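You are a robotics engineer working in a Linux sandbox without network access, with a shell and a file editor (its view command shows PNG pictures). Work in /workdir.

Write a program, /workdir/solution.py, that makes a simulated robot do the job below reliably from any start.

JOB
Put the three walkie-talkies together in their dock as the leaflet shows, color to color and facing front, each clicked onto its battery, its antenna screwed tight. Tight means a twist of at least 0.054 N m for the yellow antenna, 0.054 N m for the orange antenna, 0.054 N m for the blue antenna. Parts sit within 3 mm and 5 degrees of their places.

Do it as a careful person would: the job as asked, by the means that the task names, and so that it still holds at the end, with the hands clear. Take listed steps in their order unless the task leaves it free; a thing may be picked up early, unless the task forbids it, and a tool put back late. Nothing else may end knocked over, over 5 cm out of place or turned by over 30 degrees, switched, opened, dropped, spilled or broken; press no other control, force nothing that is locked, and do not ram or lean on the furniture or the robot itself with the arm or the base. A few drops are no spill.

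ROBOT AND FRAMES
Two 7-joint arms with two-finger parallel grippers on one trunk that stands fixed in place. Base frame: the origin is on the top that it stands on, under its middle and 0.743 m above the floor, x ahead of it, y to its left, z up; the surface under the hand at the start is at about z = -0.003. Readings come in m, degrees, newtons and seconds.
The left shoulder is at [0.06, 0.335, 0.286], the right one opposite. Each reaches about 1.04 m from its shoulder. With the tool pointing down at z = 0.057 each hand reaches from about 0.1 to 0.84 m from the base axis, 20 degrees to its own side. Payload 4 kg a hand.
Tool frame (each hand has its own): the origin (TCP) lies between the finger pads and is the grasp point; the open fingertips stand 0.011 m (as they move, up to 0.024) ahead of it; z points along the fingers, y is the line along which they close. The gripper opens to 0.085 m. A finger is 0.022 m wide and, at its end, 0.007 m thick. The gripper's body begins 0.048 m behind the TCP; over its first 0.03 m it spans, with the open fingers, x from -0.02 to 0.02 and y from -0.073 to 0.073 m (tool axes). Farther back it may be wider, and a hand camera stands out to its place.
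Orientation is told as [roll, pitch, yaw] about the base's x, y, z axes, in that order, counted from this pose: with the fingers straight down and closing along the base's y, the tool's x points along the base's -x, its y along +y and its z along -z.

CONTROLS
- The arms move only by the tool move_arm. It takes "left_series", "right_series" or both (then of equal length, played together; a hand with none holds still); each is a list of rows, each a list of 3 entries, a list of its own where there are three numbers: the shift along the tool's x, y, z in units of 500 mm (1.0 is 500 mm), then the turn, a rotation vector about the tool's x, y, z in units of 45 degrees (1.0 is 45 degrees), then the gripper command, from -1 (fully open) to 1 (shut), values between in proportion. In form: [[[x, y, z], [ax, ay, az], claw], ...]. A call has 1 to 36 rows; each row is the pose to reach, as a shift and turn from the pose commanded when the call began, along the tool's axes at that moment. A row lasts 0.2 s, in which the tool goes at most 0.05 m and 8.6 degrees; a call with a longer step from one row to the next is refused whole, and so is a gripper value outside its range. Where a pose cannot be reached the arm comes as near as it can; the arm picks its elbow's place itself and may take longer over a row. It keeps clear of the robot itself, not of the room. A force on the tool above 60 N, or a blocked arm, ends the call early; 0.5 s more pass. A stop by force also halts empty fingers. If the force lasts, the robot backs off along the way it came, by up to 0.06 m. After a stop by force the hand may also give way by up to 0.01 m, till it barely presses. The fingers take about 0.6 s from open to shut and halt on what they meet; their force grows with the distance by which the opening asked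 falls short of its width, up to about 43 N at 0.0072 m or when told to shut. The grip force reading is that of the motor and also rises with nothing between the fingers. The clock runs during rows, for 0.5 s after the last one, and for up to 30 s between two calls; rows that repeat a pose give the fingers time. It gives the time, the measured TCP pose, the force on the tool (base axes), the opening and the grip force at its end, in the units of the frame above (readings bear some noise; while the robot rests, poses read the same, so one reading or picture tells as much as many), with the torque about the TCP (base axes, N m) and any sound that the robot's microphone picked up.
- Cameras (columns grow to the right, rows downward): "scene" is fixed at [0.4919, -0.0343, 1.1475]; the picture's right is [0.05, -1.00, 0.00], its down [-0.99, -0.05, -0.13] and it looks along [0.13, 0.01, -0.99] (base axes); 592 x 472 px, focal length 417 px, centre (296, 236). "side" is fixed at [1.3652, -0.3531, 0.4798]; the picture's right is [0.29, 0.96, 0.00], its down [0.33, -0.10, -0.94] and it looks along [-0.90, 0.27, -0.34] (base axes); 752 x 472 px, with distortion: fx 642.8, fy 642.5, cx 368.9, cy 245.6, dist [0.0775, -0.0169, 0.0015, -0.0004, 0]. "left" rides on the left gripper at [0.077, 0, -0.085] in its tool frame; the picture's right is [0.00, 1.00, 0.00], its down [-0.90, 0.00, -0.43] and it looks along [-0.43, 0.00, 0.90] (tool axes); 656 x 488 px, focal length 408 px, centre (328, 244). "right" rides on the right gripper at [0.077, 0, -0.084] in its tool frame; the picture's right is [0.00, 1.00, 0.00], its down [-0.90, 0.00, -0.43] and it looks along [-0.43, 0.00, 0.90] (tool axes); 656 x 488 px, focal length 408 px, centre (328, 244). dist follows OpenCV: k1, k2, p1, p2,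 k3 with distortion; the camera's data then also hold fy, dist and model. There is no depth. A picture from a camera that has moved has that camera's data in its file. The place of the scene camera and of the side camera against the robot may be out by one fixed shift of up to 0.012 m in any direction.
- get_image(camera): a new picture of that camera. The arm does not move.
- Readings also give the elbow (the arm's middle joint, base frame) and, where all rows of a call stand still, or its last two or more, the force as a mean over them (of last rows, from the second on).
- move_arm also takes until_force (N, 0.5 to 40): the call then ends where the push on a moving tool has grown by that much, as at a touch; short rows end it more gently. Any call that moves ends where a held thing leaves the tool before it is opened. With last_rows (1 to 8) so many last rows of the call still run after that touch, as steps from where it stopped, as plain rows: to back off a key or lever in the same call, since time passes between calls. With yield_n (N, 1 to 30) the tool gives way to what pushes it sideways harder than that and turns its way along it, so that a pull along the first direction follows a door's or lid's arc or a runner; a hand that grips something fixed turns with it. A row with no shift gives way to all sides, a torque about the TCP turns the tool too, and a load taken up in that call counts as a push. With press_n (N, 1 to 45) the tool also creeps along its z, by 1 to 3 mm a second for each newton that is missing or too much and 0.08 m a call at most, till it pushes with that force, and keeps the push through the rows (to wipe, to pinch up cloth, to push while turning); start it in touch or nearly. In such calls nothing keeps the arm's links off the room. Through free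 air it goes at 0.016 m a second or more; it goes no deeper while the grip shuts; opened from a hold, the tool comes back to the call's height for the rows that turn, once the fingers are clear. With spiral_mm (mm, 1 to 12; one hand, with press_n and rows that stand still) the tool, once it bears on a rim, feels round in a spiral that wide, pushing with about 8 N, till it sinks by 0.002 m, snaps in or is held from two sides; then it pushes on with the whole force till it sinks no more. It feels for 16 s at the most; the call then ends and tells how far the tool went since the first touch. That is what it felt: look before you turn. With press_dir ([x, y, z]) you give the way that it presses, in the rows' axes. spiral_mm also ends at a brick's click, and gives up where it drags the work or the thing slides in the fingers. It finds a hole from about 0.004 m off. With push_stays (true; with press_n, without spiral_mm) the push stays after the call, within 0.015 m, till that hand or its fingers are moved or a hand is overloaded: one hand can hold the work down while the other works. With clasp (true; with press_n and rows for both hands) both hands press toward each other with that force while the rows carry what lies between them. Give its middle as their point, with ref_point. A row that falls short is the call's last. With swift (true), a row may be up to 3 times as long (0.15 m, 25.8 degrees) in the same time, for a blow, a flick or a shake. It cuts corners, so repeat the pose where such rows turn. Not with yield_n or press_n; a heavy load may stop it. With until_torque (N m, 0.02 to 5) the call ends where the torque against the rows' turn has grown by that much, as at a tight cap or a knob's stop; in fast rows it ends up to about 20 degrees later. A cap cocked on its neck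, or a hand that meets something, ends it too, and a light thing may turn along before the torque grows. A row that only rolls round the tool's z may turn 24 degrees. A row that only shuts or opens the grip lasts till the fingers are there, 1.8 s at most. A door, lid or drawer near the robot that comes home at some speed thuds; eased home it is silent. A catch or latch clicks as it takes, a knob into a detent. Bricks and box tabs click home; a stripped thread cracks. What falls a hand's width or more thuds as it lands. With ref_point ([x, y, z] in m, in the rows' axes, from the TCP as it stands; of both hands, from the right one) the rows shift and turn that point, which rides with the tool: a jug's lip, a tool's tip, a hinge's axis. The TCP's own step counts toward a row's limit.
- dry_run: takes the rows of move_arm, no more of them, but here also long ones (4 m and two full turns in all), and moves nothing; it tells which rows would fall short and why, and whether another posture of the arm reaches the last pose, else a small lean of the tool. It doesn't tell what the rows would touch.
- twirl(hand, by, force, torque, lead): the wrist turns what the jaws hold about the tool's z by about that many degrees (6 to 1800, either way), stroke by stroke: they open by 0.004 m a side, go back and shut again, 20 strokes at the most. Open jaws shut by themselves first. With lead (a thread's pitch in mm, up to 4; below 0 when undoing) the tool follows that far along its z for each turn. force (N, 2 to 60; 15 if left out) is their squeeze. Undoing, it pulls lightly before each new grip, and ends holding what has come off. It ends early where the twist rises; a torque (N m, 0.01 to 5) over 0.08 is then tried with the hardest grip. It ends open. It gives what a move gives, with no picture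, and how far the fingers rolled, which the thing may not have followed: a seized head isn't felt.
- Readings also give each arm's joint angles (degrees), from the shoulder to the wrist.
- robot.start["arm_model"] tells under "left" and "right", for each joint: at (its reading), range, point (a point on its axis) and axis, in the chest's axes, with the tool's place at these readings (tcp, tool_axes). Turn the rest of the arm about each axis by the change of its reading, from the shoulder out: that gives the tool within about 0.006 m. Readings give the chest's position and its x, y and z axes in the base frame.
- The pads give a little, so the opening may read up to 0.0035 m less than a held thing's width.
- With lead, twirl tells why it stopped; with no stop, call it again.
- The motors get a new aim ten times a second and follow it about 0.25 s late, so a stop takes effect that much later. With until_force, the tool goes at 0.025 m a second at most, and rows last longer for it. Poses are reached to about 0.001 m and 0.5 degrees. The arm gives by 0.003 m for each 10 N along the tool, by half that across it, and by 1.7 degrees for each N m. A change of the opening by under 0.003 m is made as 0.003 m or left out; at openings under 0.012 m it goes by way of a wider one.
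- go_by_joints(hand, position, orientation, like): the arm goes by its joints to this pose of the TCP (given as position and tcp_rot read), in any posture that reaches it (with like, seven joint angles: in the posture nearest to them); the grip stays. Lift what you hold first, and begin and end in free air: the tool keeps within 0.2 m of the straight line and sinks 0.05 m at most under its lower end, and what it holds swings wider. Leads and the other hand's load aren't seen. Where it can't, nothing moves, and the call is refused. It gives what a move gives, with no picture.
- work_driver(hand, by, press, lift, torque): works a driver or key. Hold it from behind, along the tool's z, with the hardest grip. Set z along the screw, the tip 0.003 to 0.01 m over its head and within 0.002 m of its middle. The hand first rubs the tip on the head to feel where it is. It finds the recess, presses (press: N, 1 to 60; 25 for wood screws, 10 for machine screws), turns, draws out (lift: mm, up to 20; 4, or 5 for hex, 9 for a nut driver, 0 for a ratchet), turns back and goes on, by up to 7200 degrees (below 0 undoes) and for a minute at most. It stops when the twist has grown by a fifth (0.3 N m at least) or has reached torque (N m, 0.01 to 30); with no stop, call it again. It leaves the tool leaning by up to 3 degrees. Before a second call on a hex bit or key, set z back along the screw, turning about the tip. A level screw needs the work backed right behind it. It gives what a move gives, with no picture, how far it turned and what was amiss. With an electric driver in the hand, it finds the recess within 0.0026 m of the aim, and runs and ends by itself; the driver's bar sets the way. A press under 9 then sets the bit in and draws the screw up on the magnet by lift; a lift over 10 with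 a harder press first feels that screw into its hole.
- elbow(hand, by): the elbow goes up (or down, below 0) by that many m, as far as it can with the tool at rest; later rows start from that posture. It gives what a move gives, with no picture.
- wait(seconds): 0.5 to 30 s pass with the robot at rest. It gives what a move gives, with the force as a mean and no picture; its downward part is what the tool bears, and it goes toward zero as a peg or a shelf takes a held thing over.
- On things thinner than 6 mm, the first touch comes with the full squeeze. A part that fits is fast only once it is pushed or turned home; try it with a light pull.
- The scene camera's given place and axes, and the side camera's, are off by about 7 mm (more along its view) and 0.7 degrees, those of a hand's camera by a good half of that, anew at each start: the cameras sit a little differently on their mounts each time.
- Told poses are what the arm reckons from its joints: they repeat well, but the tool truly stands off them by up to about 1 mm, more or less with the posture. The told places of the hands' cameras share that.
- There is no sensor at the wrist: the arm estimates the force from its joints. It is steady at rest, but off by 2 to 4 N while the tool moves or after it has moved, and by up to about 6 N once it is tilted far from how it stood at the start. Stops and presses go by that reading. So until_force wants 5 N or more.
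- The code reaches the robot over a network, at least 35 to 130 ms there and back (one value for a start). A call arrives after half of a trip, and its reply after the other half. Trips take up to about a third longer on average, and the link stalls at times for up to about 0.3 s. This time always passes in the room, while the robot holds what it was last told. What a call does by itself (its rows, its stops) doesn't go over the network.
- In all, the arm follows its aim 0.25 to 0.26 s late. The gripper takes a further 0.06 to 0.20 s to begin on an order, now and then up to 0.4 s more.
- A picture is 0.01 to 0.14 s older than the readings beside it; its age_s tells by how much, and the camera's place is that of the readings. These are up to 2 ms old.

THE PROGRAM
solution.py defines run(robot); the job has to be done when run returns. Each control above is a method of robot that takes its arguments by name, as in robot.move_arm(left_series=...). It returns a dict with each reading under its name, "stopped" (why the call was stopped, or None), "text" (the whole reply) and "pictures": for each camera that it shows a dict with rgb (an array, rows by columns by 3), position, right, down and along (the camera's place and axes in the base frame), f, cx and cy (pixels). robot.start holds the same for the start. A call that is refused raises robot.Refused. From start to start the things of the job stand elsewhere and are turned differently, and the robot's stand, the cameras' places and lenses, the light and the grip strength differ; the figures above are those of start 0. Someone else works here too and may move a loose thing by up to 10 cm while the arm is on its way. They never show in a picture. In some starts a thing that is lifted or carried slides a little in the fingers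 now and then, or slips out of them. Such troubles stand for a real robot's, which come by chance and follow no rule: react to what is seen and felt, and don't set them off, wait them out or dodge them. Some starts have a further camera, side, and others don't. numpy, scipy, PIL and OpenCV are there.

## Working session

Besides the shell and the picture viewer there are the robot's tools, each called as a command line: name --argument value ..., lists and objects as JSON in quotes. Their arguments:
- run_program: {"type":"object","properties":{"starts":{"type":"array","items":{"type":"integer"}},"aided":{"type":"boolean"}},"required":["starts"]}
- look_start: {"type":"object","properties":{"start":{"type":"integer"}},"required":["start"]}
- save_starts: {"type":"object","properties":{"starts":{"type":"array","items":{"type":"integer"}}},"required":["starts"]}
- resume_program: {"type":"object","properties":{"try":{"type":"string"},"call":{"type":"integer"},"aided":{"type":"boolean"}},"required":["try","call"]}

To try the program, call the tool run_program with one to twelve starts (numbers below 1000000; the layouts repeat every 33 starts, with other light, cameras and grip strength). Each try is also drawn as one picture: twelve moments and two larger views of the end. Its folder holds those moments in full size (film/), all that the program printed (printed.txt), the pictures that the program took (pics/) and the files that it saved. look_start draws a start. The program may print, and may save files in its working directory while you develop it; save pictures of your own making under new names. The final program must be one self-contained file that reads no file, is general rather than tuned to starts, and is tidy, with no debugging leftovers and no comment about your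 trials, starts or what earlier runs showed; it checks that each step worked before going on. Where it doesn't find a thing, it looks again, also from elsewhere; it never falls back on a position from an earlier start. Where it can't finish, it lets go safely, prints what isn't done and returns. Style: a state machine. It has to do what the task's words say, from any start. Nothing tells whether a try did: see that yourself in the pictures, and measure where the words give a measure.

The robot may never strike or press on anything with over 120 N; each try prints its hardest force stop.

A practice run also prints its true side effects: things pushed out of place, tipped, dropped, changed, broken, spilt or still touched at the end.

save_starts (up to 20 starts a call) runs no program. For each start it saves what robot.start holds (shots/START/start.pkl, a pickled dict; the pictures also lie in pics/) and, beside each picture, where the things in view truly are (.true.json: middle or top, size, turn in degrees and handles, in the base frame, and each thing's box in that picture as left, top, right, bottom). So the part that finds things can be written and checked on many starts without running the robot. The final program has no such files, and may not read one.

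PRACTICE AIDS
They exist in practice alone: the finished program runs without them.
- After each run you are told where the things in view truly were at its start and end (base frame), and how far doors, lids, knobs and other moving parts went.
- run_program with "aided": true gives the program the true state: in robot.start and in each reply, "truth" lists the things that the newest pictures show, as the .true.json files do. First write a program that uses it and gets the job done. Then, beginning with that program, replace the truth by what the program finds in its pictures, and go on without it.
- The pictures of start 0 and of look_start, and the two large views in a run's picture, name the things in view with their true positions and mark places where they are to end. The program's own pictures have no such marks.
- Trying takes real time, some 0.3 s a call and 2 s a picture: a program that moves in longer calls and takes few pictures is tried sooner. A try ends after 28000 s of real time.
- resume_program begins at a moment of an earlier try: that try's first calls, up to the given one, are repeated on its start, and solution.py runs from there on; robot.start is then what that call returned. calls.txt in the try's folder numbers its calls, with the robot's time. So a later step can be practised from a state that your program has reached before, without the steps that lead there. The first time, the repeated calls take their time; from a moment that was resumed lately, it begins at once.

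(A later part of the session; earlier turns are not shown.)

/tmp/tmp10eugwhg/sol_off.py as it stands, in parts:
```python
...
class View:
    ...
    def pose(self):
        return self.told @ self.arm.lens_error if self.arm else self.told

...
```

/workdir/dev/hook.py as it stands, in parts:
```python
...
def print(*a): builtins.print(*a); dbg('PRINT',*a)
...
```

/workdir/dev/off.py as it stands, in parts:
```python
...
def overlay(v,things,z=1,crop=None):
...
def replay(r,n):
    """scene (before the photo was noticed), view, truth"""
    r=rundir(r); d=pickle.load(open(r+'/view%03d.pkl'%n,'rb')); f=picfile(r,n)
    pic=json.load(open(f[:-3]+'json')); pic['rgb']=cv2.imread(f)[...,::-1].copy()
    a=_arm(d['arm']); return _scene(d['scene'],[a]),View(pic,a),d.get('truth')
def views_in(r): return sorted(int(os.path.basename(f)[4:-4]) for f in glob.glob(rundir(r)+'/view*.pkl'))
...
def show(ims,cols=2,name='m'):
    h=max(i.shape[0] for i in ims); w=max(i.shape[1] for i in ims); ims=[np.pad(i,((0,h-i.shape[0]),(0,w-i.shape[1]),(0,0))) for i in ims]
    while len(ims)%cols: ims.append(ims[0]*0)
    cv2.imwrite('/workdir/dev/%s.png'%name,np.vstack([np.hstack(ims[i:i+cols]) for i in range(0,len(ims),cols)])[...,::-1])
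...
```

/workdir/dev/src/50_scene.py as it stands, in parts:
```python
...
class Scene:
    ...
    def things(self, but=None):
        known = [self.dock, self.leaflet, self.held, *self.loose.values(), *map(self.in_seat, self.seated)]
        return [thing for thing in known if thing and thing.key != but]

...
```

run_program --starts '[132,136,140,142,145,152,153,156,157,158,159,163]'

```text
start 132: the program ran to its end; ended at 771 s after 443 calls; force stops 0; side effects: none; picture: runs/023_start132/film.png
truly, at the start (base frame, m): yellow battery middle [0.6, -0.092, 0.035], turned 133.0 degrees; orange battery middle [0.537, -0.149, 0.035], turned 133.0 degrees; blue battery middle [0.673, -0.061, 0.035], turned -50.0 degrees; yellow walkie-talkie middle [0.199, 0.109, 0.018], turned -125.0 degrees; yellow antenna middle [0.716, -0.093, 0.04], turned 133.0 degrees; orange walkie-talkie middle [0.201, 0.208, 0.018], turned 60.0 degrees; orange antenna middle [0.654, -0.15, 0.04], turned 133.0 degrees; blue walkie-talkie middle [0.287, 0.266, 0.048], turned 146.0 degrees; blue antenna middle [0.591, -0.208, 0.04], turned 133.0 degrees; walkie-talkie leaflet middle [0.471, -0.409, 0.131], turned 128.0 degrees; walkie-talkie dock middle [0.402, 0.023, 0.019], turned 136.0 degrees; battery tray middle [0.623, -0.117, 0.006], turned 133.0 degrees; walkie-talkie tray middle [0.214, 0.213, 0.004], turned 146.0 degrees
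truly, at the end (base frame, m): yellow battery middle [0.466, -0.038, 0.045], turned 135.0 degrees; orange battery middle [0.403, 0.023, 0.045], turned 135.0 degrees; blue battery middle [0.339, 0.084, 0.045], turned 136.0 degrees; yellow walkie-talkie middle [0.466, -0.038, 0.116], turned 135.0 degrees; yellow antenna middle [0.477, -0.048, 0.19], turned -142.0 degrees; orange walkie-talkie middle [0.403, 0.023, 0.116], turned 135.0 degrees; orange antenna middle [0.413, 0.012, 0.19], turned -111.0 degrees; blue walkie-talkie middle [0.339, 0.084, 0.116], turned 136.0 degrees; blue antenna middle [0.35, 0.073, 0.19], turned -100.0 degrees
The blue antenna holds a twist of 0.24 N m.
The orange antenna holds a twist of 0.10 N m.
The yellow antenna holds a twist of 0.26 N m.
All three walkie-talkies are assembled.
sim 771 real 1117 cpu 55

start 136: the program ran to its end; ended at 671 s after 398 calls; force stops 0; side effects: none; picture: runs/023_start136/film.png
truly, at the start (base frame, m): yellow battery middle [0.627, -0.223, 0.032], turned 133.0 degrees; orange battery middle [0.565, -0.281, 0.032], turned 133.0 degrees; blue battery middle [0.674, -0.158, 0.032], turned 123.0 degrees; yellow walkie-talkie middle [0.211, 0.136, 0.045], turned 132.0 degrees; yellow antenna middle [0.744, -0.223, 0.036], turned 133.0 degrees; orange walkie-talkie middle [0.234, 0.237, 0.045], turned 132.0 degrees; orange antenna middle [0.682, -0.281, 0.036], turned 133.0 degrees; blue walkie-talkie middle [0.337, 0.25, 0.045], turned 132.0 degrees; blue antenna middle [0.62, -0.339, 0.036], turned 133.0 degrees; walkie-talkie leaflet middle [0.438, -0.473, 0.127], turned 123.0 degrees; walkie-talkie dock middle [0.405, -0.076, 0.016], turned 132.0 degrees; battery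 tray middle [0.651, -0.248, 0.003], turned 133.0 degrees; walkie-talkie tray middle [0.254, 0.215, 0.001], turned 132.0 degrees
truly, at the end (base frame, m): yellow battery middle [0.464, -0.141, 0.042], turned 131.0 degrees; orange battery middle [0.405, -0.076, 0.042], turned 131.0 degrees; blue battery middle [0.346, -0.01, 0.042], turned 131.0 degrees; yellow walkie-talkie middle [0.464, -0.141, 0.113], turned 130.0 degrees; yellow antenna middle [0.474, -0.153, 0.187], turned -136.0 degrees; orange walkie-talkie middle [0.405, -0.076, 0.113], turned 131.0 degrees; orange antenna middle [0.415, -0.087, 0.187], turned 144.0 degrees; blue walkie-talkie middle [0.346, -0.01, 0.113], turned 131.0 degrees; blue antenna middle [0.356, -0.021, 0.187], turned -115.0 degrees; walkie-talkie leaflet middle [0.438, -0.473, 0.127], turned 123.0 degrees
The blue antenna holds a twist of 0.17 N m.
The orange antenna holds a twist of 0.24 N m.
The yellow antenna holds a twist of 0.11 N m.
All three walkie-talkies are assembled.
sim 671 real 1001 cpu 50

start 140: the program ran to its end; ended at 687 s after 386 calls; force stops 0; side effects: none; picture: runs/023_start140/film.png
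truly, at the start (base frame, m): yellow battery middle [0.522, -0.052, 0.028], turned 145.0 degrees; orange battery middle [0.452, -0.057, 0.028], turned 85.0 degrees; blue battery middle [0.621, -0.074, 0.028], turned 85.0 degrees; yellow walkie-talkie middle [0.474, 0.431, 0.041], turned 82.0 degrees; yellow antenna middle [0.614, -0.153, 0.032], turned 85.0 degrees; orange walkie-talkie middle [0.566, 0.478, 0.041], turned 82.0 degrees; orange antenna middle [0.529, -0.145, 0.032], turned 85.0 degrees; blue walkie-talkie middle [0.642, 0.407, 0.041], turned 82.0 degrees; blue antenna middle [0.444, -0.137, 0.032], turned 85.0 degrees; battery tray middle [0.533, -0.1, -0.001], turned 85.0 degrees; walkie-talkie dock middle [0.475, 0.153, 0.012], turned 86.0 degrees; walkie-talkie leaflet middle [0.215, -0.027, 0.123], turned 69.0 degrees; tap bonnet middle [0.466, -0.334, -0.182], turned 86.0 degrees
truly, at the end (base frame, m): yellow battery middle [0.469, 0.065, 0.038], turned 85.0 degrees; orange battery middle [0.475, 0.153, 0.038], turned 85.0 degrees; blue battery middle [0.481, 0.241, 0.038], turned 85.0 degrees; yellow walkie-talkie middle [0.469, 0.065, 0.109], turned 85.0 degrees; yellow antenna middle [0.468, 0.05, 0.182], turned -165.0 degrees; orange walkie-talkie middle [0.475, 0.153, 0.109], turned 85.0 degrees; orange antenna middle [0.474, 0.138, 0.182], turned 129.0 degrees; blue walkie-talkie middle [0.481, 0.241, 0.109], turned 85.0 degrees; blue antenna middle [0.479, 0.226, 0.182], turned 139.0 degrees
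The blue antenna holds a twist of 0.24 N m.
The orange antenna holds a twist of 0.17 N m.
The yellow antenna holds a twist of 0.24 N m.
All three walkie-talkies are assembled.
sim 687 real 1032 cpu 63

start 142: the program ran to its end; ended at 718 s after 418 calls; force stops 0; side effects: none; picture: runs/023_start142/film.png
truly, at the start (base frame, m): yellow battery middle [0.533, -0.215, 0.036], turned 77.0 degrees; orange battery middle [0.464, -0.201, 0.036], turned 95.0 degrees; blue battery middle [0.621, -0.193, 0.036], turned -21.0 degrees; yellow walkie-talkie middle [0.42, 0.326, 0.049], turned 104.0 degrees; yellow antenna middle [0.64, -0.267, 0.041], turned 95.0 degrees; orange walkie-talkie middle [0.489, 0.405, 0.049], turned 104.0 degrees; orange antenna middle [0.555, -0.274, 0.041], turned 95.0 degrees; blue walkie-talkie middle [0.585, 0.367, 0.049], turned 104.0 degrees; blue antenna middle [0.47, -0.281, 0.041], turned 95.0 degrees; walkie-talkie leaflet middle [0.266, -0.286, 0.132], turned 89.0 degrees; walkie-talkie dock middle [0.472, 0.05, 0.02], turned 95.0 degrees; battery tray middle [0.551, -0.229, 0.007], turned 95.0 degrees
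truly, at the end (base frame, m): yellow battery middle [0.48, -0.038, 0.046], turned 94.0 degrees; orange battery middle [0.472, 0.049, 0.046], turned 94.0 degrees; blue battery middle [0.464, 0.137, 0.046], turned 94.0 degrees; yellow walkie-talkie middle [0.48, -0.038, 0.117], turned 94.0 degrees; yellow antenna middle [0.481, -0.053, 0.191], turned -160.0 degrees; orange walkie-talkie middle [0.472, 0.049, 0.117], turned 94.0 degrees; orange antenna middle [0.473, 0.034, 0.191], turned -150.0 degrees; blue walkie-talkie middle [0.464, 0.137, 0.117], turned 94.0 degrees; blue antenna middle [0.465, 0.122, 0.191], turned 130.0 degrees
pick: the orange battery slipped out of the grasp
pick: the orange radio slipped out of the grasp
The blue antenna holds a twist of 0.20 N m.
The orange antenna holds a twist of 0.19 N m.
The yellow antenna holds a twist of 0.28 N m.
All three walkie-talkies are assembled.
sim 718 real 1080 cpu 52

start 145: the program ran to its end; ended at 725 s after 416 calls; force stops 0; side effects: none; picture: runs/023_start145/film.png
truly, at the start (base frame, m): yellow battery middle [0.662, -0.203, 0.036], turned 136.0 degrees; orange battery middle [0.599, -0.282, 0.036], turned 130.0 degrees; blue battery middle [0.721, -0.141, 0.036], turned 136.0 degrees; yellow walkie-talkie middle [0.16, 0.104, 0.049], turned 142.0 degrees; yellow antenna middle [0.779, -0.196, 0.04], turned 136.0 degrees; orange walkie-talkie middle [0.166, 0.208, 0.049], turned 142.0 degrees; orange antenna middle [0.72, -0.258, 0.04], turned 136.0 degrees; blue walkie-talkie middle [0.265, 0.237, 0.049], turned 142.0 degrees; blue antenna middle [0.662, -0.319, 0.04], turned 136.0 degrees; walkie-talkie leaflet middle [0.473, -0.474, 0.131], turned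 153.0 degrees; walkie-talkie dock middle [0.397, -0.053, 0.02], turned 140.0 degrees; battery tray middle [0.688, -0.227, 0.007], turned 136.0 degrees
truly, at the end (base frame, m): yellow battery middle [0.465, -0.109, 0.046], turned 139.0 degrees; orange battery middle [0.397, -0.053, 0.046], turned 139.0 degrees; blue battery middle [0.33, 0.003, 0.046], turned 139.0 degrees; yellow walkie-talkie middle [0.465, -0.109, 0.117], turned 139.0 degrees; yellow antenna middle [0.476, -0.119, 0.19], turned -144.0 degrees; orange walkie-talkie middle [0.397, -0.053, 0.117], turned 139.0 degrees; orange antenna middle [0.409, -0.063, 0.19], turned -116.0 degrees; blue walkie-talkie middle [0.33, 0.003, 0.117], turned 139.0 degrees; blue antenna middle [0.341, -0.007, 0.19], turned -105.0 degrees; walkie-talkie leaflet middle [0.473, -0.474, 0.131], turned 153.0 degrees
pick: the blue radio slipped out of the grasp
The blue antenna holds a twist of 0.15 N m.
The orange antenna holds a twist of 0.13 N m.
The yellow antenna holds a twist of 0.21 N m.
All three walkie-talkies are assembled.
sim 725 real 1063 cpu 48

start 152: the program ran to its end; ended at 881 s after 508 calls; force stops 0; side effects: none; picture: runs/023_start152/film.png
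truly, at the start (base frame, m): yellow battery middle [0.684, -0.206, 0.028], turned 140.0 degrees; orange battery middle [0.641, -0.294, 0.028], turned 91.0 degrees; blue battery middle [0.739, -0.141, 0.028], turned 140.0 degrees; yellow walkie-talkie middle [0.224, 0.081, 0.041], turned 161.0 degrees; yellow antenna middle [0.8, -0.193, 0.032], turned 140.0 degrees; orange walkie-talkie middle [0.233, 0.155, 0.011], turned 57.0 degrees; orange antenna middle [0.745, -0.257, 0.032], turned 140.0 degrees; blue walkie-talkie middle [0.279, 0.242, 0.041], turned 161.0 degrees; blue antenna middle [0.69, -0.322, 0.032], turned 140.0 degrees; walkie-talkie dock middle [0.437, -0.07, 0.012], turned 140.0 degrees; walkie-talkie tray middle [0.223, 0.172, -0.003], turned 161.0 degrees; walkie-talkie leaflet middle [0.448, -0.463, 0.123], turned 141.0 degrees
truly, at the end (base frame, m): yellow battery middle [0.505, -0.127, 0.038], turned 139.0 degrees; orange battery middle [0.437, -0.07, 0.038], turned 139.0 degrees; blue battery middle [0.37, -0.013, 0.038], turned 139.0 degrees; yellow walkie-talkie middle [0.505, -0.127, 0.109], turned 139.0 degrees; yellow antenna middle [0.516, -0.136, 0.183], turned -152.0 degrees; orange walkie-talkie middle [0.438, -0.07, 0.109], turned 139.0 degrees; orange antenna middle [0.449, -0.08, 0.183], turned -125.0 degrees; blue walkie-talkie middle [0.37, -0.013, 0.109], turned 138.0 degrees; blue antenna middle [0.381, -0.023, 0.183], turned -55.0 degrees; walkie-talkie leaflet middle [0.448, -0.463, 0.123], turned 141.0 degrees
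pick: the yellow battery slipped out of the grasp
pick: the fingers did not close squarely on the orange radio
pick: the orange radio is not where it was
insert: the blue antenna slipped out of the grasp
The blue antenna holds a twist of 0.10 N m.
The orange antenna holds a twist of 0.12 N m.
The yellow antenna holds a twist of 0.17 N m.
All three walkie-talkies are assembled.
sim 881 real 1262 cpu 72

start 153: the program ran to its end; ended at 987 s after 539 calls; force stops 0; side effects: none; picture: runs/023_start153/film.png
truly, at the start (base frame, m): yellow battery middle [0.568, -0.306, 0.031], turned -145.0 degrees; orange battery middle [0.528, -0.365, 0.031], turned 141.0 degrees; blue battery middle [0.635, -0.232, 0.031], turned 141.0 degrees; yellow walkie-talkie middle [0.17, 0.072, 0.014], turned -47.0 degrees; yellow antenna middle [0.697, -0.282, 0.035], turned 141.0 degrees; orange walkie-talkie middle [0.2, 0.172, 0.014], turned 32.0 degrees; orange antenna middle [0.644, -0.348, 0.035], turned 141.0 degrees; blue walkie-talkie middle [0.27, 0.206, 0.044], turned 135.0 degrees; blue antenna middle [0.591, -0.415, 0.035], turned 141.0 degrees; walkie-talkie leaflet middle [0.334, -0.508, 0.126], turned 118.0 degrees; walkie-talkie dock middle [0.347, -0.107, 0.015], turned 131.0 degrees; battery tray middle [0.609, -0.32, 0.002], turned 141.0 degrees
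truly, at the end (base frame, m): yellow battery middle [0.405, -0.173, 0.041], turned 130.0 degrees; orange battery middle [0.347, -0.107, 0.041], turned 130.0 degrees; blue battery middle [0.29, -0.04, 0.041], turned 130.0 degrees; yellow walkie-talkie middle [0.405, -0.173, 0.112], turned 130.0 degrees; yellow antenna middle [0.415, -0.185, 0.186], turned -138.0 degrees; orange walkie-talkie middle [0.347, -0.107, 0.112], turned 130.0 degrees; orange antenna middle [0.357, -0.118, 0.186], turned -25.0 degrees; blue walkie-talkie middle [0.29, -0.04, 0.112], turned 130.0 degrees; blue antenna middle [0.299, -0.052, 0.186], turned -10.0 degrees; walkie-talkie leaflet middle [0.334, -0.508, 0.126], turned 118.0 degrees
insert: the orange radio slipped out of the grasp
set_down: the orange radio slipped out of the grasp
set_down: the orange radio slipped out of the grasp
pick: the orange radio is not where it was
pick: the orange radio is not where it was
The blue antenna holds a twist of 0.23 N m.
The orange antenna holds a twist of 0.16 N m.
The yellow antenna holds a twist of 0.17 N m.
All three walkie-talkies are assembled.
sim 987 real 1372 cpu 72

start 156: the program ran to its end; ended at 857 s after 499 calls; force stops 0; side effects: none; picture: runs/023_start156/film.png
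truly, at the start (base frame, m): yellow battery middle [0.495, -0.08, 0.036], turned 93.0 degrees; orange battery middle [0.41, -0.084, 0.036], turned 93.0 degrees; blue battery middle [0.58, -0.076, 0.036], turned 93.0 degrees; yellow walkie-talkie middle [0.398, 0.517, 0.019], turned 145.0 degrees; yellow antenna middle [0.583, -0.156, 0.04], turned 93.0 degrees; orange walkie-talkie middle [0.505, 0.514, 0.049], turned 62.0 degrees; orange antenna middle [0.499, -0.16, 0.04], turned 93.0 degrees; blue walkie-talkie middle [0.562, 0.423, 0.019], turned -32.0 degrees; blue antenna middle [0.414, -0.164, 0.04], turned 93.0 degrees; battery tray middle [0.496, -0.115, 0.007], turned 93.0 degrees; walkie-talkie dock middle [0.452, 0.157, 0.02], turned 89.0 degrees; walkie-talkie leaflet middle [0.21, -0.019, 0.131], turned 89.0 degrees
truly, at the end (base frame, m): yellow battery middle [0.45, 0.068, 0.046], turned 87.0 degrees; orange battery middle [0.452, 0.157, 0.046], turned 87.0 degrees; blue battery middle [0.454, 0.245, 0.046], turned 87.0 degrees; yellow walkie-talkie middle [0.45, 0.068, 0.117], turned 87.0 degrees; yellow antenna middle [0.449, 0.053, 0.191], turned -149.0 degrees; orange walkie-talkie middle [0.452, 0.157, 0.117], turned 87.0 degrees; orange antenna middle [0.451, 0.142, 0.191], turned 138.0 degrees; blue walkie-talkie middle [0.454, 0.245, 0.117], turned 87.0 degrees; blue antenna middle [0.453, 0.23, 0.191], turned -79.0 degrees
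insert: the blue battery slipped out of the grasp
pick: the blue battery is not where it was
insert: the blue radio slipped out of the grasp
The blue antenna holds a twist of 0.14 N m.
The orange antenna holds a twist of 0.14 N m.
The yellow antenna holds a twist of 0.15 N m.
All three walkie-talkies are assembled.
sim 857 real 1267 cpu 72

start 157: the program ran to its end; ended at 763 s after 445 calls; force stops 0; side effects: none; picture: runs/023_start157/film.png
truly, at the start (base frame, m): yellow battery middle [0.7, -0.191, 0.032], turned -4.0 degrees; orange battery middle [0.631, -0.253, 0.032], turned 148.0 degrees; blue battery middle [0.72, -0.108, 0.032], turned 148.0 degrees; yellow walkie-talkie middle [0.199, 0.112, 0.015], turned -42.0 degrees; yellow antenna middle [0.788, -0.15, 0.037], turned 148.0 degrees; orange walkie-talkie middle [0.223, 0.226, 0.015], turned 121.0 degrees; orange antenna middle [0.743, -0.222, 0.037], turned 148.0 degrees; blue walkie-talkie middle [0.332, 0.237, 0.045], turned 140.0 degrees; blue antenna middle [0.699, -0.295, 0.037], turned 148.0 degrees; walkie-talkie dock middle [0.452, -0.024, 0.016], turned 135.0 degrees; walkie-talkie leaflet middle [0.482, -0.42, 0.128], turned 127.0 degrees; walkie-talkie tray middle [0.254, 0.192, 0.001], turned 140.0 degrees; battery tray middle [0.705, -0.199, 0.003], turned 148.0 degrees
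truly, at the end (base frame, m): yellow battery middle [0.515, -0.086, 0.042], turned 134.0 degrees; orange battery middle [0.452, -0.024, 0.042], turned 134.0 degrees; blue battery middle [0.39, 0.038, 0.042], turned 134.0 degrees; yellow walkie-talkie middle [0.515, -0.086, 0.113], turned 134.0 degrees; yellow antenna middle [0.525, -0.097, 0.187], turned -137.0 degrees; orange walkie-talkie middle [0.452, -0.024, 0.113], turned 134.0 degrees; orange antenna middle [0.463, -0.035, 0.187], turned -108.0 degrees; blue walkie-talkie middle [0.39, 0.038, 0.113], turned 134.0 degrees; blue antenna middle [0.4, 0.027, 0.187], turned -98.0 degrees
pick: the yellow radio is not where it was
pick: the yellow radio is not where it was
The blue antenna holds a twist of 0.18 N m.
The orange antenna holds a twist of 0.16 N m.
The yellow antenna holds a twist of 0.22 N m.
All three walkie-talkies are assembled.
sim 763 real 1118 cpu 58

start 158: the program ran to its end; ended at 804 s after 458 calls; force stops 0; side effects: none; picture: runs/023_start158/film.png
truly, at the start (base frame, m): yellow battery middle [0.521, -0.12, 0.03], turned 137.0 degrees; orange battery middle [0.463, -0.182, 0.03], turned 137.0 degrees; blue battery middle [0.579, -0.058, 0.03], turned 137.0 degrees; yellow walkie-talkie middle [0.138, 0.142, 0.043], turned 137.0 degrees; yellow antenna middle [0.638, -0.112, 0.034], turned 137.0 degrees; orange walkie-talkie middle [0.162, 0.221, 0.013], turned -73.0 degrees; orange antenna middle [0.58, -0.174, 0.034], turned 137.0 degrees; blue walkie-talkie middle [0.232, 0.262, 0.013], turned 10.0 degrees; blue antenna middle [0.522, -0.237, 0.034], turned 137.0 degrees; walkie-talkie leaflet middle [0.414, -0.448, 0.125], turned 148.0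 degrees; walkie-talkie dock middle [0.321, -0.018, 0.014], turned 138.0 degrees; battery tray middle [0.547, -0.144, 0.001], turned 137.0 degrees; walkie-talkie tray middle [0.174, 0.224, -0.001], turned 137.0 degrees
truly, at the end (base frame, m): yellow battery middle [0.386, -0.077, 0.04], turned 137.0 degrees; orange battery middle [0.321, -0.019, 0.04], turned 137.0 degrees; blue battery middle [0.256, 0.041, 0.04], turned 137.0 degrees; yellow walkie-talkie middle [0.386, -0.077, 0.111], turned 137.0 degrees; yellow antenna middle [0.397, -0.088, 0.184], turned -56.0 degrees; orange walkie-talkie middle [0.321, -0.019, 0.111], turned 137.0 degrees; orange antenna middle [0.332, -0.029, 0.184], turned -108.0 degrees; blue walkie-talkie middle [0.256, 0.041, 0.111], turned 137.0 degrees; blue antenna middle [0.266, 0.03, 0.184], turned 174.0 degrees; walkie-talkie leaflet middle [0.414, -0.448, 0.125], turned 148.0 degrees
pick: the blue radio slipped out of the grasp
The blue antenna holds a twist of 0.13 N m.
The orange antenna holds a twist of 0.16 N m.
The yellow antenna holds a twist of 0.14 N m.
All three walkie-talkies are assembled.
sim 804 real 1188 cpu 56

start 159: the program ran to its end; ended at 774 s after 435 calls; force stops 0; side effects: none; picture: runs/023_start159/film.png
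truly, at the start (base frame, m): yellow battery middle [0.589, -0.112, 0.03], turned -42.0 degrees; orange battery middle [0.512, -0.118, 0.03], turned 90.0 degrees; blue battery middle [0.682, -0.12, 0.03], turned 90.0 degrees; yellow walkie-talkie middle [0.441, 0.408, 0.043], turned 108.0 degrees; yellow antenna middle [0.682, -0.2, 0.035], turned 90.0 degrees; orange walkie-talkie middle [0.523, 0.481, 0.013], turned 14.0 degrees; orange antenna middle [0.597, -0.199, 0.035], turned 90.0 degrees; blue walkie-talkie middle [0.602, 0.462, 0.043], turned 108.0 degrees; blue antenna middle [0.512, -0.198, 0.035], turned 90.0 degrees; walkie-talkie dock middle [0.497, 0.162, 0.014], turned 95.0 degrees; walkie-talkie leaflet middle [0.249, -0.199, 0.126], turned 104.0 degrees; battery tray middle [0.597, -0.154, 0.001], turned 90.0 degrees; walkie-talkie tray middle [0.512, 0.463, -0.001], turned 108.0 degrees
truly, at the end (base frame, m): yellow battery middle [0.504, 0.074, 0.04], turned 94.0 degrees; orange battery middle [0.497, 0.162, 0.04], turned 94.0 degrees; blue battery middle [0.489, 0.249, 0.04], turned 94.0 degrees; yellow walkie-talkie middle [0.504, 0.074, 0.111], turned 94.0 degrees; yellow antenna middle [0.505, 0.059, 0.185], turned -157.0 degrees; orange walkie-talkie middle [0.497, 0.162, 0.111], turned 94.0 degrees; orange antenna middle [0.497, 0.147, 0.185], turned 103.0 degrees; blue walkie-talkie middle [0.489, 0.249, 0.111], turned 94.0 degrees; blue antenna middle [0.49, 0.234, 0.185], turned 129.0 degrees
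The blue antenna holds a twist of 0.11 N m.
The yellow antenna holds a twist of 0.17 N m.
The orange antenna holds a twist of 0.10 N m.
All three walkie-talkies are assembled.
sim 774 real 1154 cpu 52

start 163: the program ran to its end; ended at 763 s after 422 calls; force stops 0; side effects: none; picture: runs/023_start163/film.png
truly, at the start (base frame, m): yellow battery middle [0.626, -0.247, 0.032], turned 125.0 degrees; orange battery middle [0.557, -0.296, 0.032], turned 125.0 degrees; blue battery middle [0.695, -0.197, 0.032], turned 125.0 degrees; yellow walkie-talkie middle [0.223, 0.096, 0.045], turned 132.0 degrees; yellow antenna middle [0.741, -0.263, 0.037], turned 125.0 degrees; orange walkie-talkie middle [0.251, 0.18, 0.015], turned 22.0 degrees; orange antenna middle [0.672, -0.312, 0.037], turned 125.0 degrees; blue walkie-talkie middle [0.331, 0.225, 0.015], turned 98.0 degrees; blue antenna middle [0.603, -0.361, 0.037], turned 125.0 degrees; walkie-talkie leaflet middle [0.356, -0.491, 0.128], turned 137.0 degrees; walkie-talkie dock middle [0.396, -0.067, 0.016], turned 131.0 degrees; walkie-talkie tray middle [0.267, 0.175, 0.001], turned 132.0 degrees; battery tray middle [0.646, -0.275, 0.003], turned 125.0 degrees
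truly, at the end (base frame, m): yellow battery middle [0.453, -0.134, 0.042], turned 129.0 degrees; orange battery middle [0.396, -0.066, 0.042], turned 130.0 degrees; blue battery middle [0.339, 0.0, 0.042], turned 130.0 degrees; yellow walkie-talkie middle [0.453, -0.134, 0.113], turned 129.0 degrees; yellow antenna middle [0.462, -0.145, 0.187], turned -145.0 degrees; orange walkie-talkie middle [0.396, -0.066, 0.113], turned 130.0 degrees; orange antenna middle [0.405, -0.078, 0.187], turned -124.0 degrees; blue walkie-talkie middle [0.339, 0.0, 0.113], turned 130.0 degrees; blue antenna middle [0.348, -0.012, 0.187], turned -25.0 degrees; walkie-talkie leaflet middle [0.356, -0.491, 0.128], turned 137.0 degrees
pick: the blue antenna is not where it was
The blue antenna holds a twist of 0.16 N m.
The orange antenna holds a twist of 0.16 N m.
The yellow antenna holds a twist of 0.16 N m.
All three walkie-talkies are assembled.
sim 763 real 1152 cpu 63
```

View /workdir/runs/023_start153/film.png

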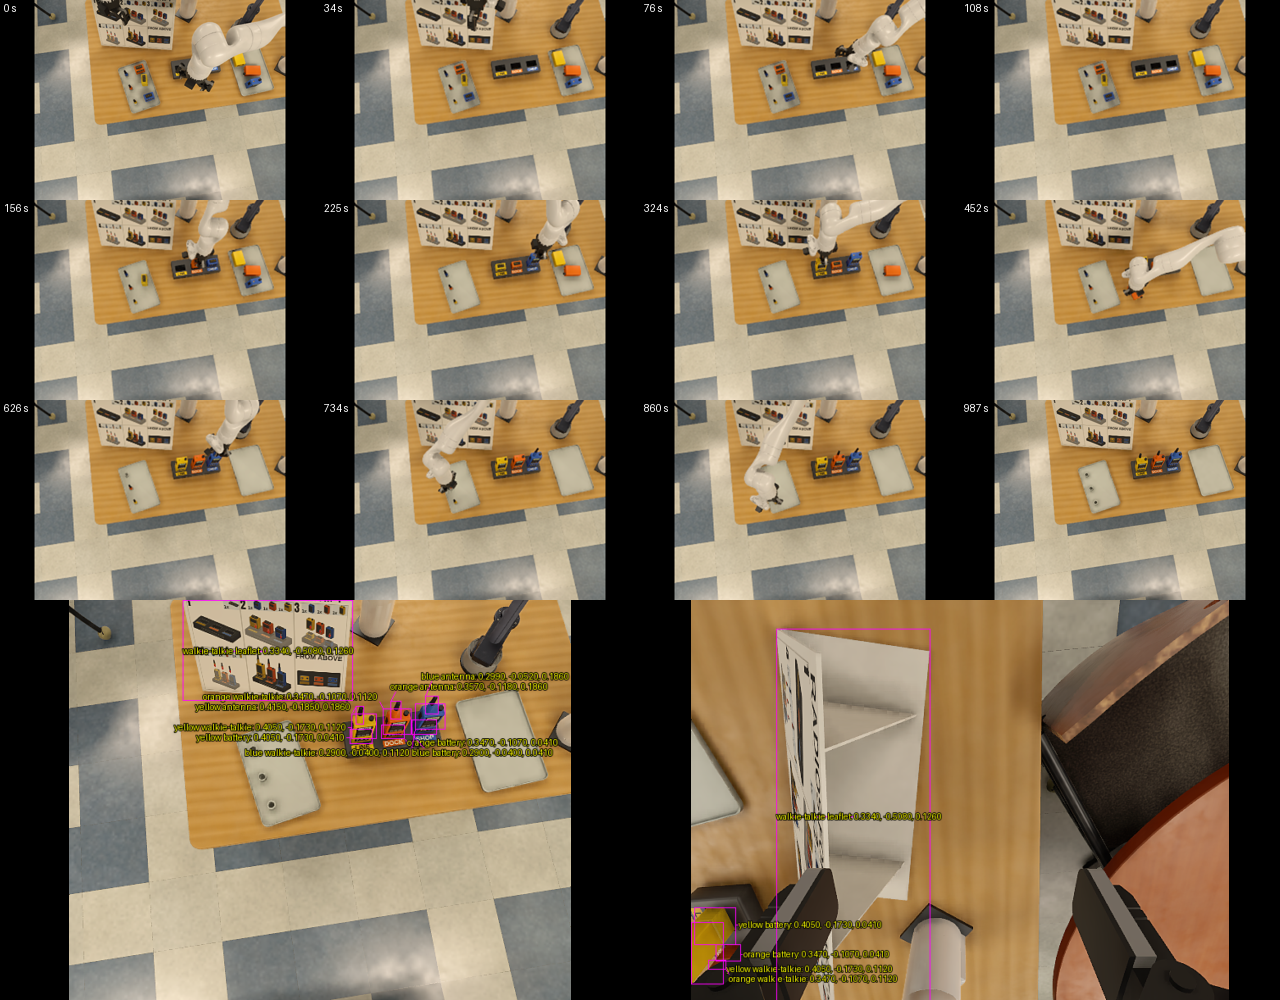

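```bash
cd /workdir; for s in 157 163; do grep -n -B8 -A3 "not where it was" runs/023_start$s/dbg.txt | cut -c1-190; done
```

```text
254-320   exp yellow radio g 0.90 m 951 
255-320 == CHOOSE radio yellow
256-320  plan 1.1s yellow radio ('4.77', 'left', (270, -30), False)
257-320 == PICK radio yellow
258-329    . 212 move_ r 35 [ 274.2 -707.   386.5] j [-29  19  47  74 -14  93  32] F [1.5, 1.1, 0.5] Mz -0.15 op 0.0654 0.1  
259-336    . 214 move_ l 33 [572.7 157.6  57.2] j [-20  80 -43  54  -8  85 121] F [-2.4, 0.1, 2.3] Mz 0.4 op 0.0635 0.2  
260-336  pic 215 0.7s dock True sh 0.75 g 0.75 
261-336   NEW yellow radio g 0.83 m 184 
262:336 PRINT pick: the yellow radio is not where it was
263-336 == RECOVER radio yellow
264-336 == CHOOSE radio yellow
265-336  plan 1.1s yellow radio ('4.28', 'left', (270, -30), False)
266-336 == PICK radio yellow
267-340    . 217 move_ l 6 [567.7 167.   58.8] j [-21  80 -43  54  -7  86 122] F [-2.2, -1.1, 2.1] Mz 0.21 op 0.0635 0.0  
268-340  pic 218 0.7s dock True sh 0.75 g 0.75 
269-340   NEW yellow radio g 0.92 m 0 
270:340 PRINT pick: the yellow radio is not where it was
271-340 == RECOVER radio yellow
272-340 == CHOOSE radio yellow
273-340  plan 1.1s yellow radio ('7.43', 'left', (90, 90), (array([534.5,   9.5,  10.5]), 0))
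287-348  plan 2.8s orange antenna ('0.70', 'right', (270, 0), False)
288-348  plan 2.8s blue antenna ('0.69', 'right', (180, 0), False)
289-348 == PICK antenna blue
290-364    . 227 move_ l 36 [278.  706.9 385.5] j [-40  17  30  73  -9  92   8] F [2.1, 1.7, -0.3] Mz 0.05 op 0.0136 0.0  
291-365    . 228 move_ l 1 [278.  706.9 385.5] j [-40  17  30  73  -9  92   8] F [2.4, 1.8, -0.3] Mz 0.06 op 0.0136 0.0  
292-371    . 230 move_ r 25 [ 610.8 -369.3  110.4] j [  7  44  20  80 -16  59  16] F [2.9, -0.7, -0.1] Mz 0.06 op 0.024 0.1  
293-371  pic 231 0.2s dock False sh 0.06 g 0.73 
294-371   NEW blue antenna g 0.89 m 0 
295:371 PRINT pick: the blue antenna is not where it was
296-371 == RECOVER antenna blue
297-371 == CHOOSE antenna blue
298-371  plan 2.7s yellow antenna ('0.63', 'right', (180, 0), False)
```

```bash
cd /workdir && sed -n 235,300p runs/023_start157/dbg.txt | cut -c1-170; cat > /tmp/v.py <<'EOF'
from off import *
r='023_start157'; ims=[]
V=[n for n in views_in(r) if 200<n<225]
print(V)
for n in V:
    s,v,T=replay(r,n); ims.append(overlay(v,s.things()))
s,v,T=replay('023_start163',231); ims.append(overlay(v,s.things())); print(s.loose['antenna','blue'].pose[:3,3]*1000)
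show(ims,3)
EOF
dev/py /tmp/v.py
```

```text
295    . 195 move_ r 36 [359.  -36.2 158.3] j [ 24  28 -30 104  17  52 130] F [1.3, 0.0, 0.5] Mz -0.17 op 0.0635 0.0  
297    . 196 move_ r 9 [191.  105.   97.9] j [ 50  40 -35 101  29  49 129] F [1.6, 1.5, 1.2] Mz -0.09 op 0.0635 0.1  
297  pic 197 0.1s dock False sh 0.05 g 0.81 
297   exp yellow radio g 0.96 m 825 
298    . 198 move_ r 1 [192.2 104.1  96. ] j [ 50  40 -35 101  30  48 129] F [2.1, 1.4, 0.8] Mz 0.01 op 0.0635 0.1  
302    . 199 move_ r 14 [191.8 104.7  30.4] j [ 54  46 -29 104  34  39 125] F [1.0, 0.1, 0.6] Mz 0.06 op 0.0635 0.0  
303    . 200 move_ r 1 [192.3 105.   30.3] j [ 54  46 -29 104  34  39 125] F [1.0, 0.2, 0.6] Mz -0.03 op 0.054 47.1  
304    . 201 move_ r 4 [191.7 105.   55. ] j [ 53  44 -31 103  32  43 126] F [0.7, 1.1, -1.4] Mz -0.21 op 0.054 47.9  
304 == SET_DOWN radio yellow
312    . 203 move_ r 36 [489.4 121.5  86.5] j [48 54  3 61 -3 65 36] F [0.9, 1.0, -0.9] Mz -0.19 op 0.054 47.5  
314    . 204 move_ r 6 [532.8  86.7  47.9] j [44 58  7 61 -7 62 23] F [-0.2, -0.2, -2.0] Mz -0.02 op 0.054 47.5  
314  pic 205 0.2s dock False sh 0.02 g 0.58 
314   held g 0.97 moved [ 0.5  0.8 -0.2  0.  -0.3 -0.1]  prior 
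315    . 206 move_ r 1 [532.9  88.   47.8] j [45 58  7 61 -7 62 22] F [0.2, -0.7, -2.0] Mz -0.12 op 0.054 47.2  
317    . 207 move_ r 6 [532.8  87.6  26.4] j [44 59  7 62 -7 59 23] F [0.4, 0.4, -0.9] Mz 0.02 op 0.054 47.1 STOP stopped in row 6 (right hand): the force on the tool cha
317  proud 1.9
318    . 208 move_ r 1 [533.   87.8  26.5] j [44 59  7 62 -7 59 23] F [0.6, 0.4, 0.6] Mz 0.01 op 0.0654 0.1  
320    . 209 move_ r 5 [532.4  87.4  96.1] j [44 54  7 60 -6 66 22] F [1.4, 0.8, 1.2] Mz -0.19 op 0.0654 0.0  
320  pic 210 0.3s dock False sh 0.37 g 0.66 
320   exp yellow radio g 0.90 m 951 
320 == CHOOSE radio yellow
320  plan 1.1s yellow radio ('4.77', 'left', (270, -30), False)
320 == PICK radio yellow
329    . 212 move_ r 35 [ 274.2 -707.   386.5] j [-29  19  47  74 -14  93  32] F [1.5, 1.1, 0.5] Mz -0.15 op 0.0654 0.1  
336    . 214 move_ l 33 [572.7 157.6  57.2] j [-20  80 -43  54  -8  85 121] F [-2.4, 0.1, 2.3] Mz 0.4 op 0.0635 0.2  
336  pic 215 0.7s dock True sh 0.75 g 0.75 
336   NEW yellow radio g 0.83 m 184 
336 PRINT pick: the yellow radio is not where it was
336 == RECOVER radio yellow
336 == CHOOSE radio yellow
336  plan 1.1s yellow radio ('4.28', 'left', (270, -30), False)
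336 == PICK radio yellow
340    . 217 move_ l 6 [567.7 167.   58.8] j [-21  80 -43  54  -7  86 122] F [-2.2, -1.1, 2.1] Mz 0.21 op 0.0635 0.0  
340  pic 218 0.7s dock True sh 0.75 g 0.75 
340   NEW yellow radio g 0.92 m 0 
340 PRINT pick: the yellow radio is not where it was
340 == RECOVER radio yellow
340 == CHOOSE radio yellow
340  plan 1.1s yellow radio ('7.43', 'left', (90, 90), (array([534.5,   9.5,  10.5]), 0))
340 == EXAMINE radio yellow
346    . 220 move_ l 21 [487.3 127.8 123.6] j [22 34 -5 96  4 50 17] F [1.0, -0.9, 0.7] Mz -0.07 op 0.0635 0.1  
346  pic 221 0.1s dock False sh 0.14 g 0.58 
346 == CHOOSE radio yellow
346  plan 1.1s yellow radio ('4.32', 'left', (270, -30), False)
346 == PICK radio yellow
353    . 223 move_ l 22 [546.5 202.4  57.2] j [-22  80 -41  53  -6  92 126] F [-3.1, 0.9, 1.1] Mz 0.54 op 0.0635 0.0  
353  pic 224 0.3s dock True sh 0.75 g 0.75 
353   exp yellow radio g 0.88 m 361 
354    . 225 move_ l 1 [542.8 200.1  54.8] j [-22  80 -41  54  -6  92 126] F [-2.2, -0.3, 2.8] Mz 0.34 op 0.0635 0.1  
357    . 226 move_ l 14 [509.5 154.1  23.7] j [-21  80 -41  64  -6  80 127] F [-1.3, -0.2, 1.4] Mz 0.26 op 0.0635 0.0  
359    . 227 move_ l 1 [509.7 154.3  23.3] j [-21  80 -41  64  -6  80 127] F [-1.7, -0.1, 1.8] Mz 0.4 op 0.054 47.8  
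360    . 228 move_ l 3 [510.6 155.1  47.6] j [-22  78 -42  65  -6  81 125] F [-2.8, 0.1, -0.5] Mz 0.37 op 0.054 47.1  
360 == INSERT radio yellow
364    . 230 move_ l 19 [503.8 -97.  201.5] j [ 54  52 -11  53  38  87  67] F [0.8, -2.7, 1.1] Mz 0.19 op 0.054 47.5  
364  pic 231 0.3s dock True sh 0.29 g 0.93 
364   held g 0.88 moved [-0.2 -0.1  0.4 -0.1  0.1  0. ]  prior 
366    . 232 move_ l 4 [505.6 -93.4 161.3] j [ 53  54 -11  57  38  81  65] F [-0.2, -2.6, 0.3] Mz 0.12 op 0.054 47.7  
366  pic 233 0.3s dock True sh 0.39 g 0.94 
366   held g 0.88 moved [-0.3  0.1 -0.4  0.1  0.   0. ]  prior 
366  is_seated battery yellow True sh 0.84 g 0.85 
367    . 234 move_ l 1 [505.6 -94.3 159.7] j [ 53  54 -11  56  38  82  65] F [0.7, -3.1, 0.5] Mz 0.04 op 0.054 47.6  
369    . 235 move_ l 5 [506.5 -94.1 144.8] j [ 53  55 -10  58  38  80  64] F [0.3, -2.0, 2.2] Mz 0.15 op 0.054 47.1 STOP stopped in row 5 (left hand): the force on the to
369  proud 1.8
370    . 236 move_ l 1 [506.5 -94.1 144.6] j [ 53  55 -10  58  38  80  64] F [0.6, -2.0, 1.9] Mz 0.14 op 0.0654 0.2  
370 == CLICK radio yellow
372    . 237 move_ l 4 [ 488.5 -112.6  187.9] j [ 56  54 -11  52  37  87  65] F [1.6, -2.3, 0.4] Mz 0.1 op 0.0654 0.0  
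[205, 210, 215, 218, 221, 224]
[ 610.48 -369.8    -1.26]
```

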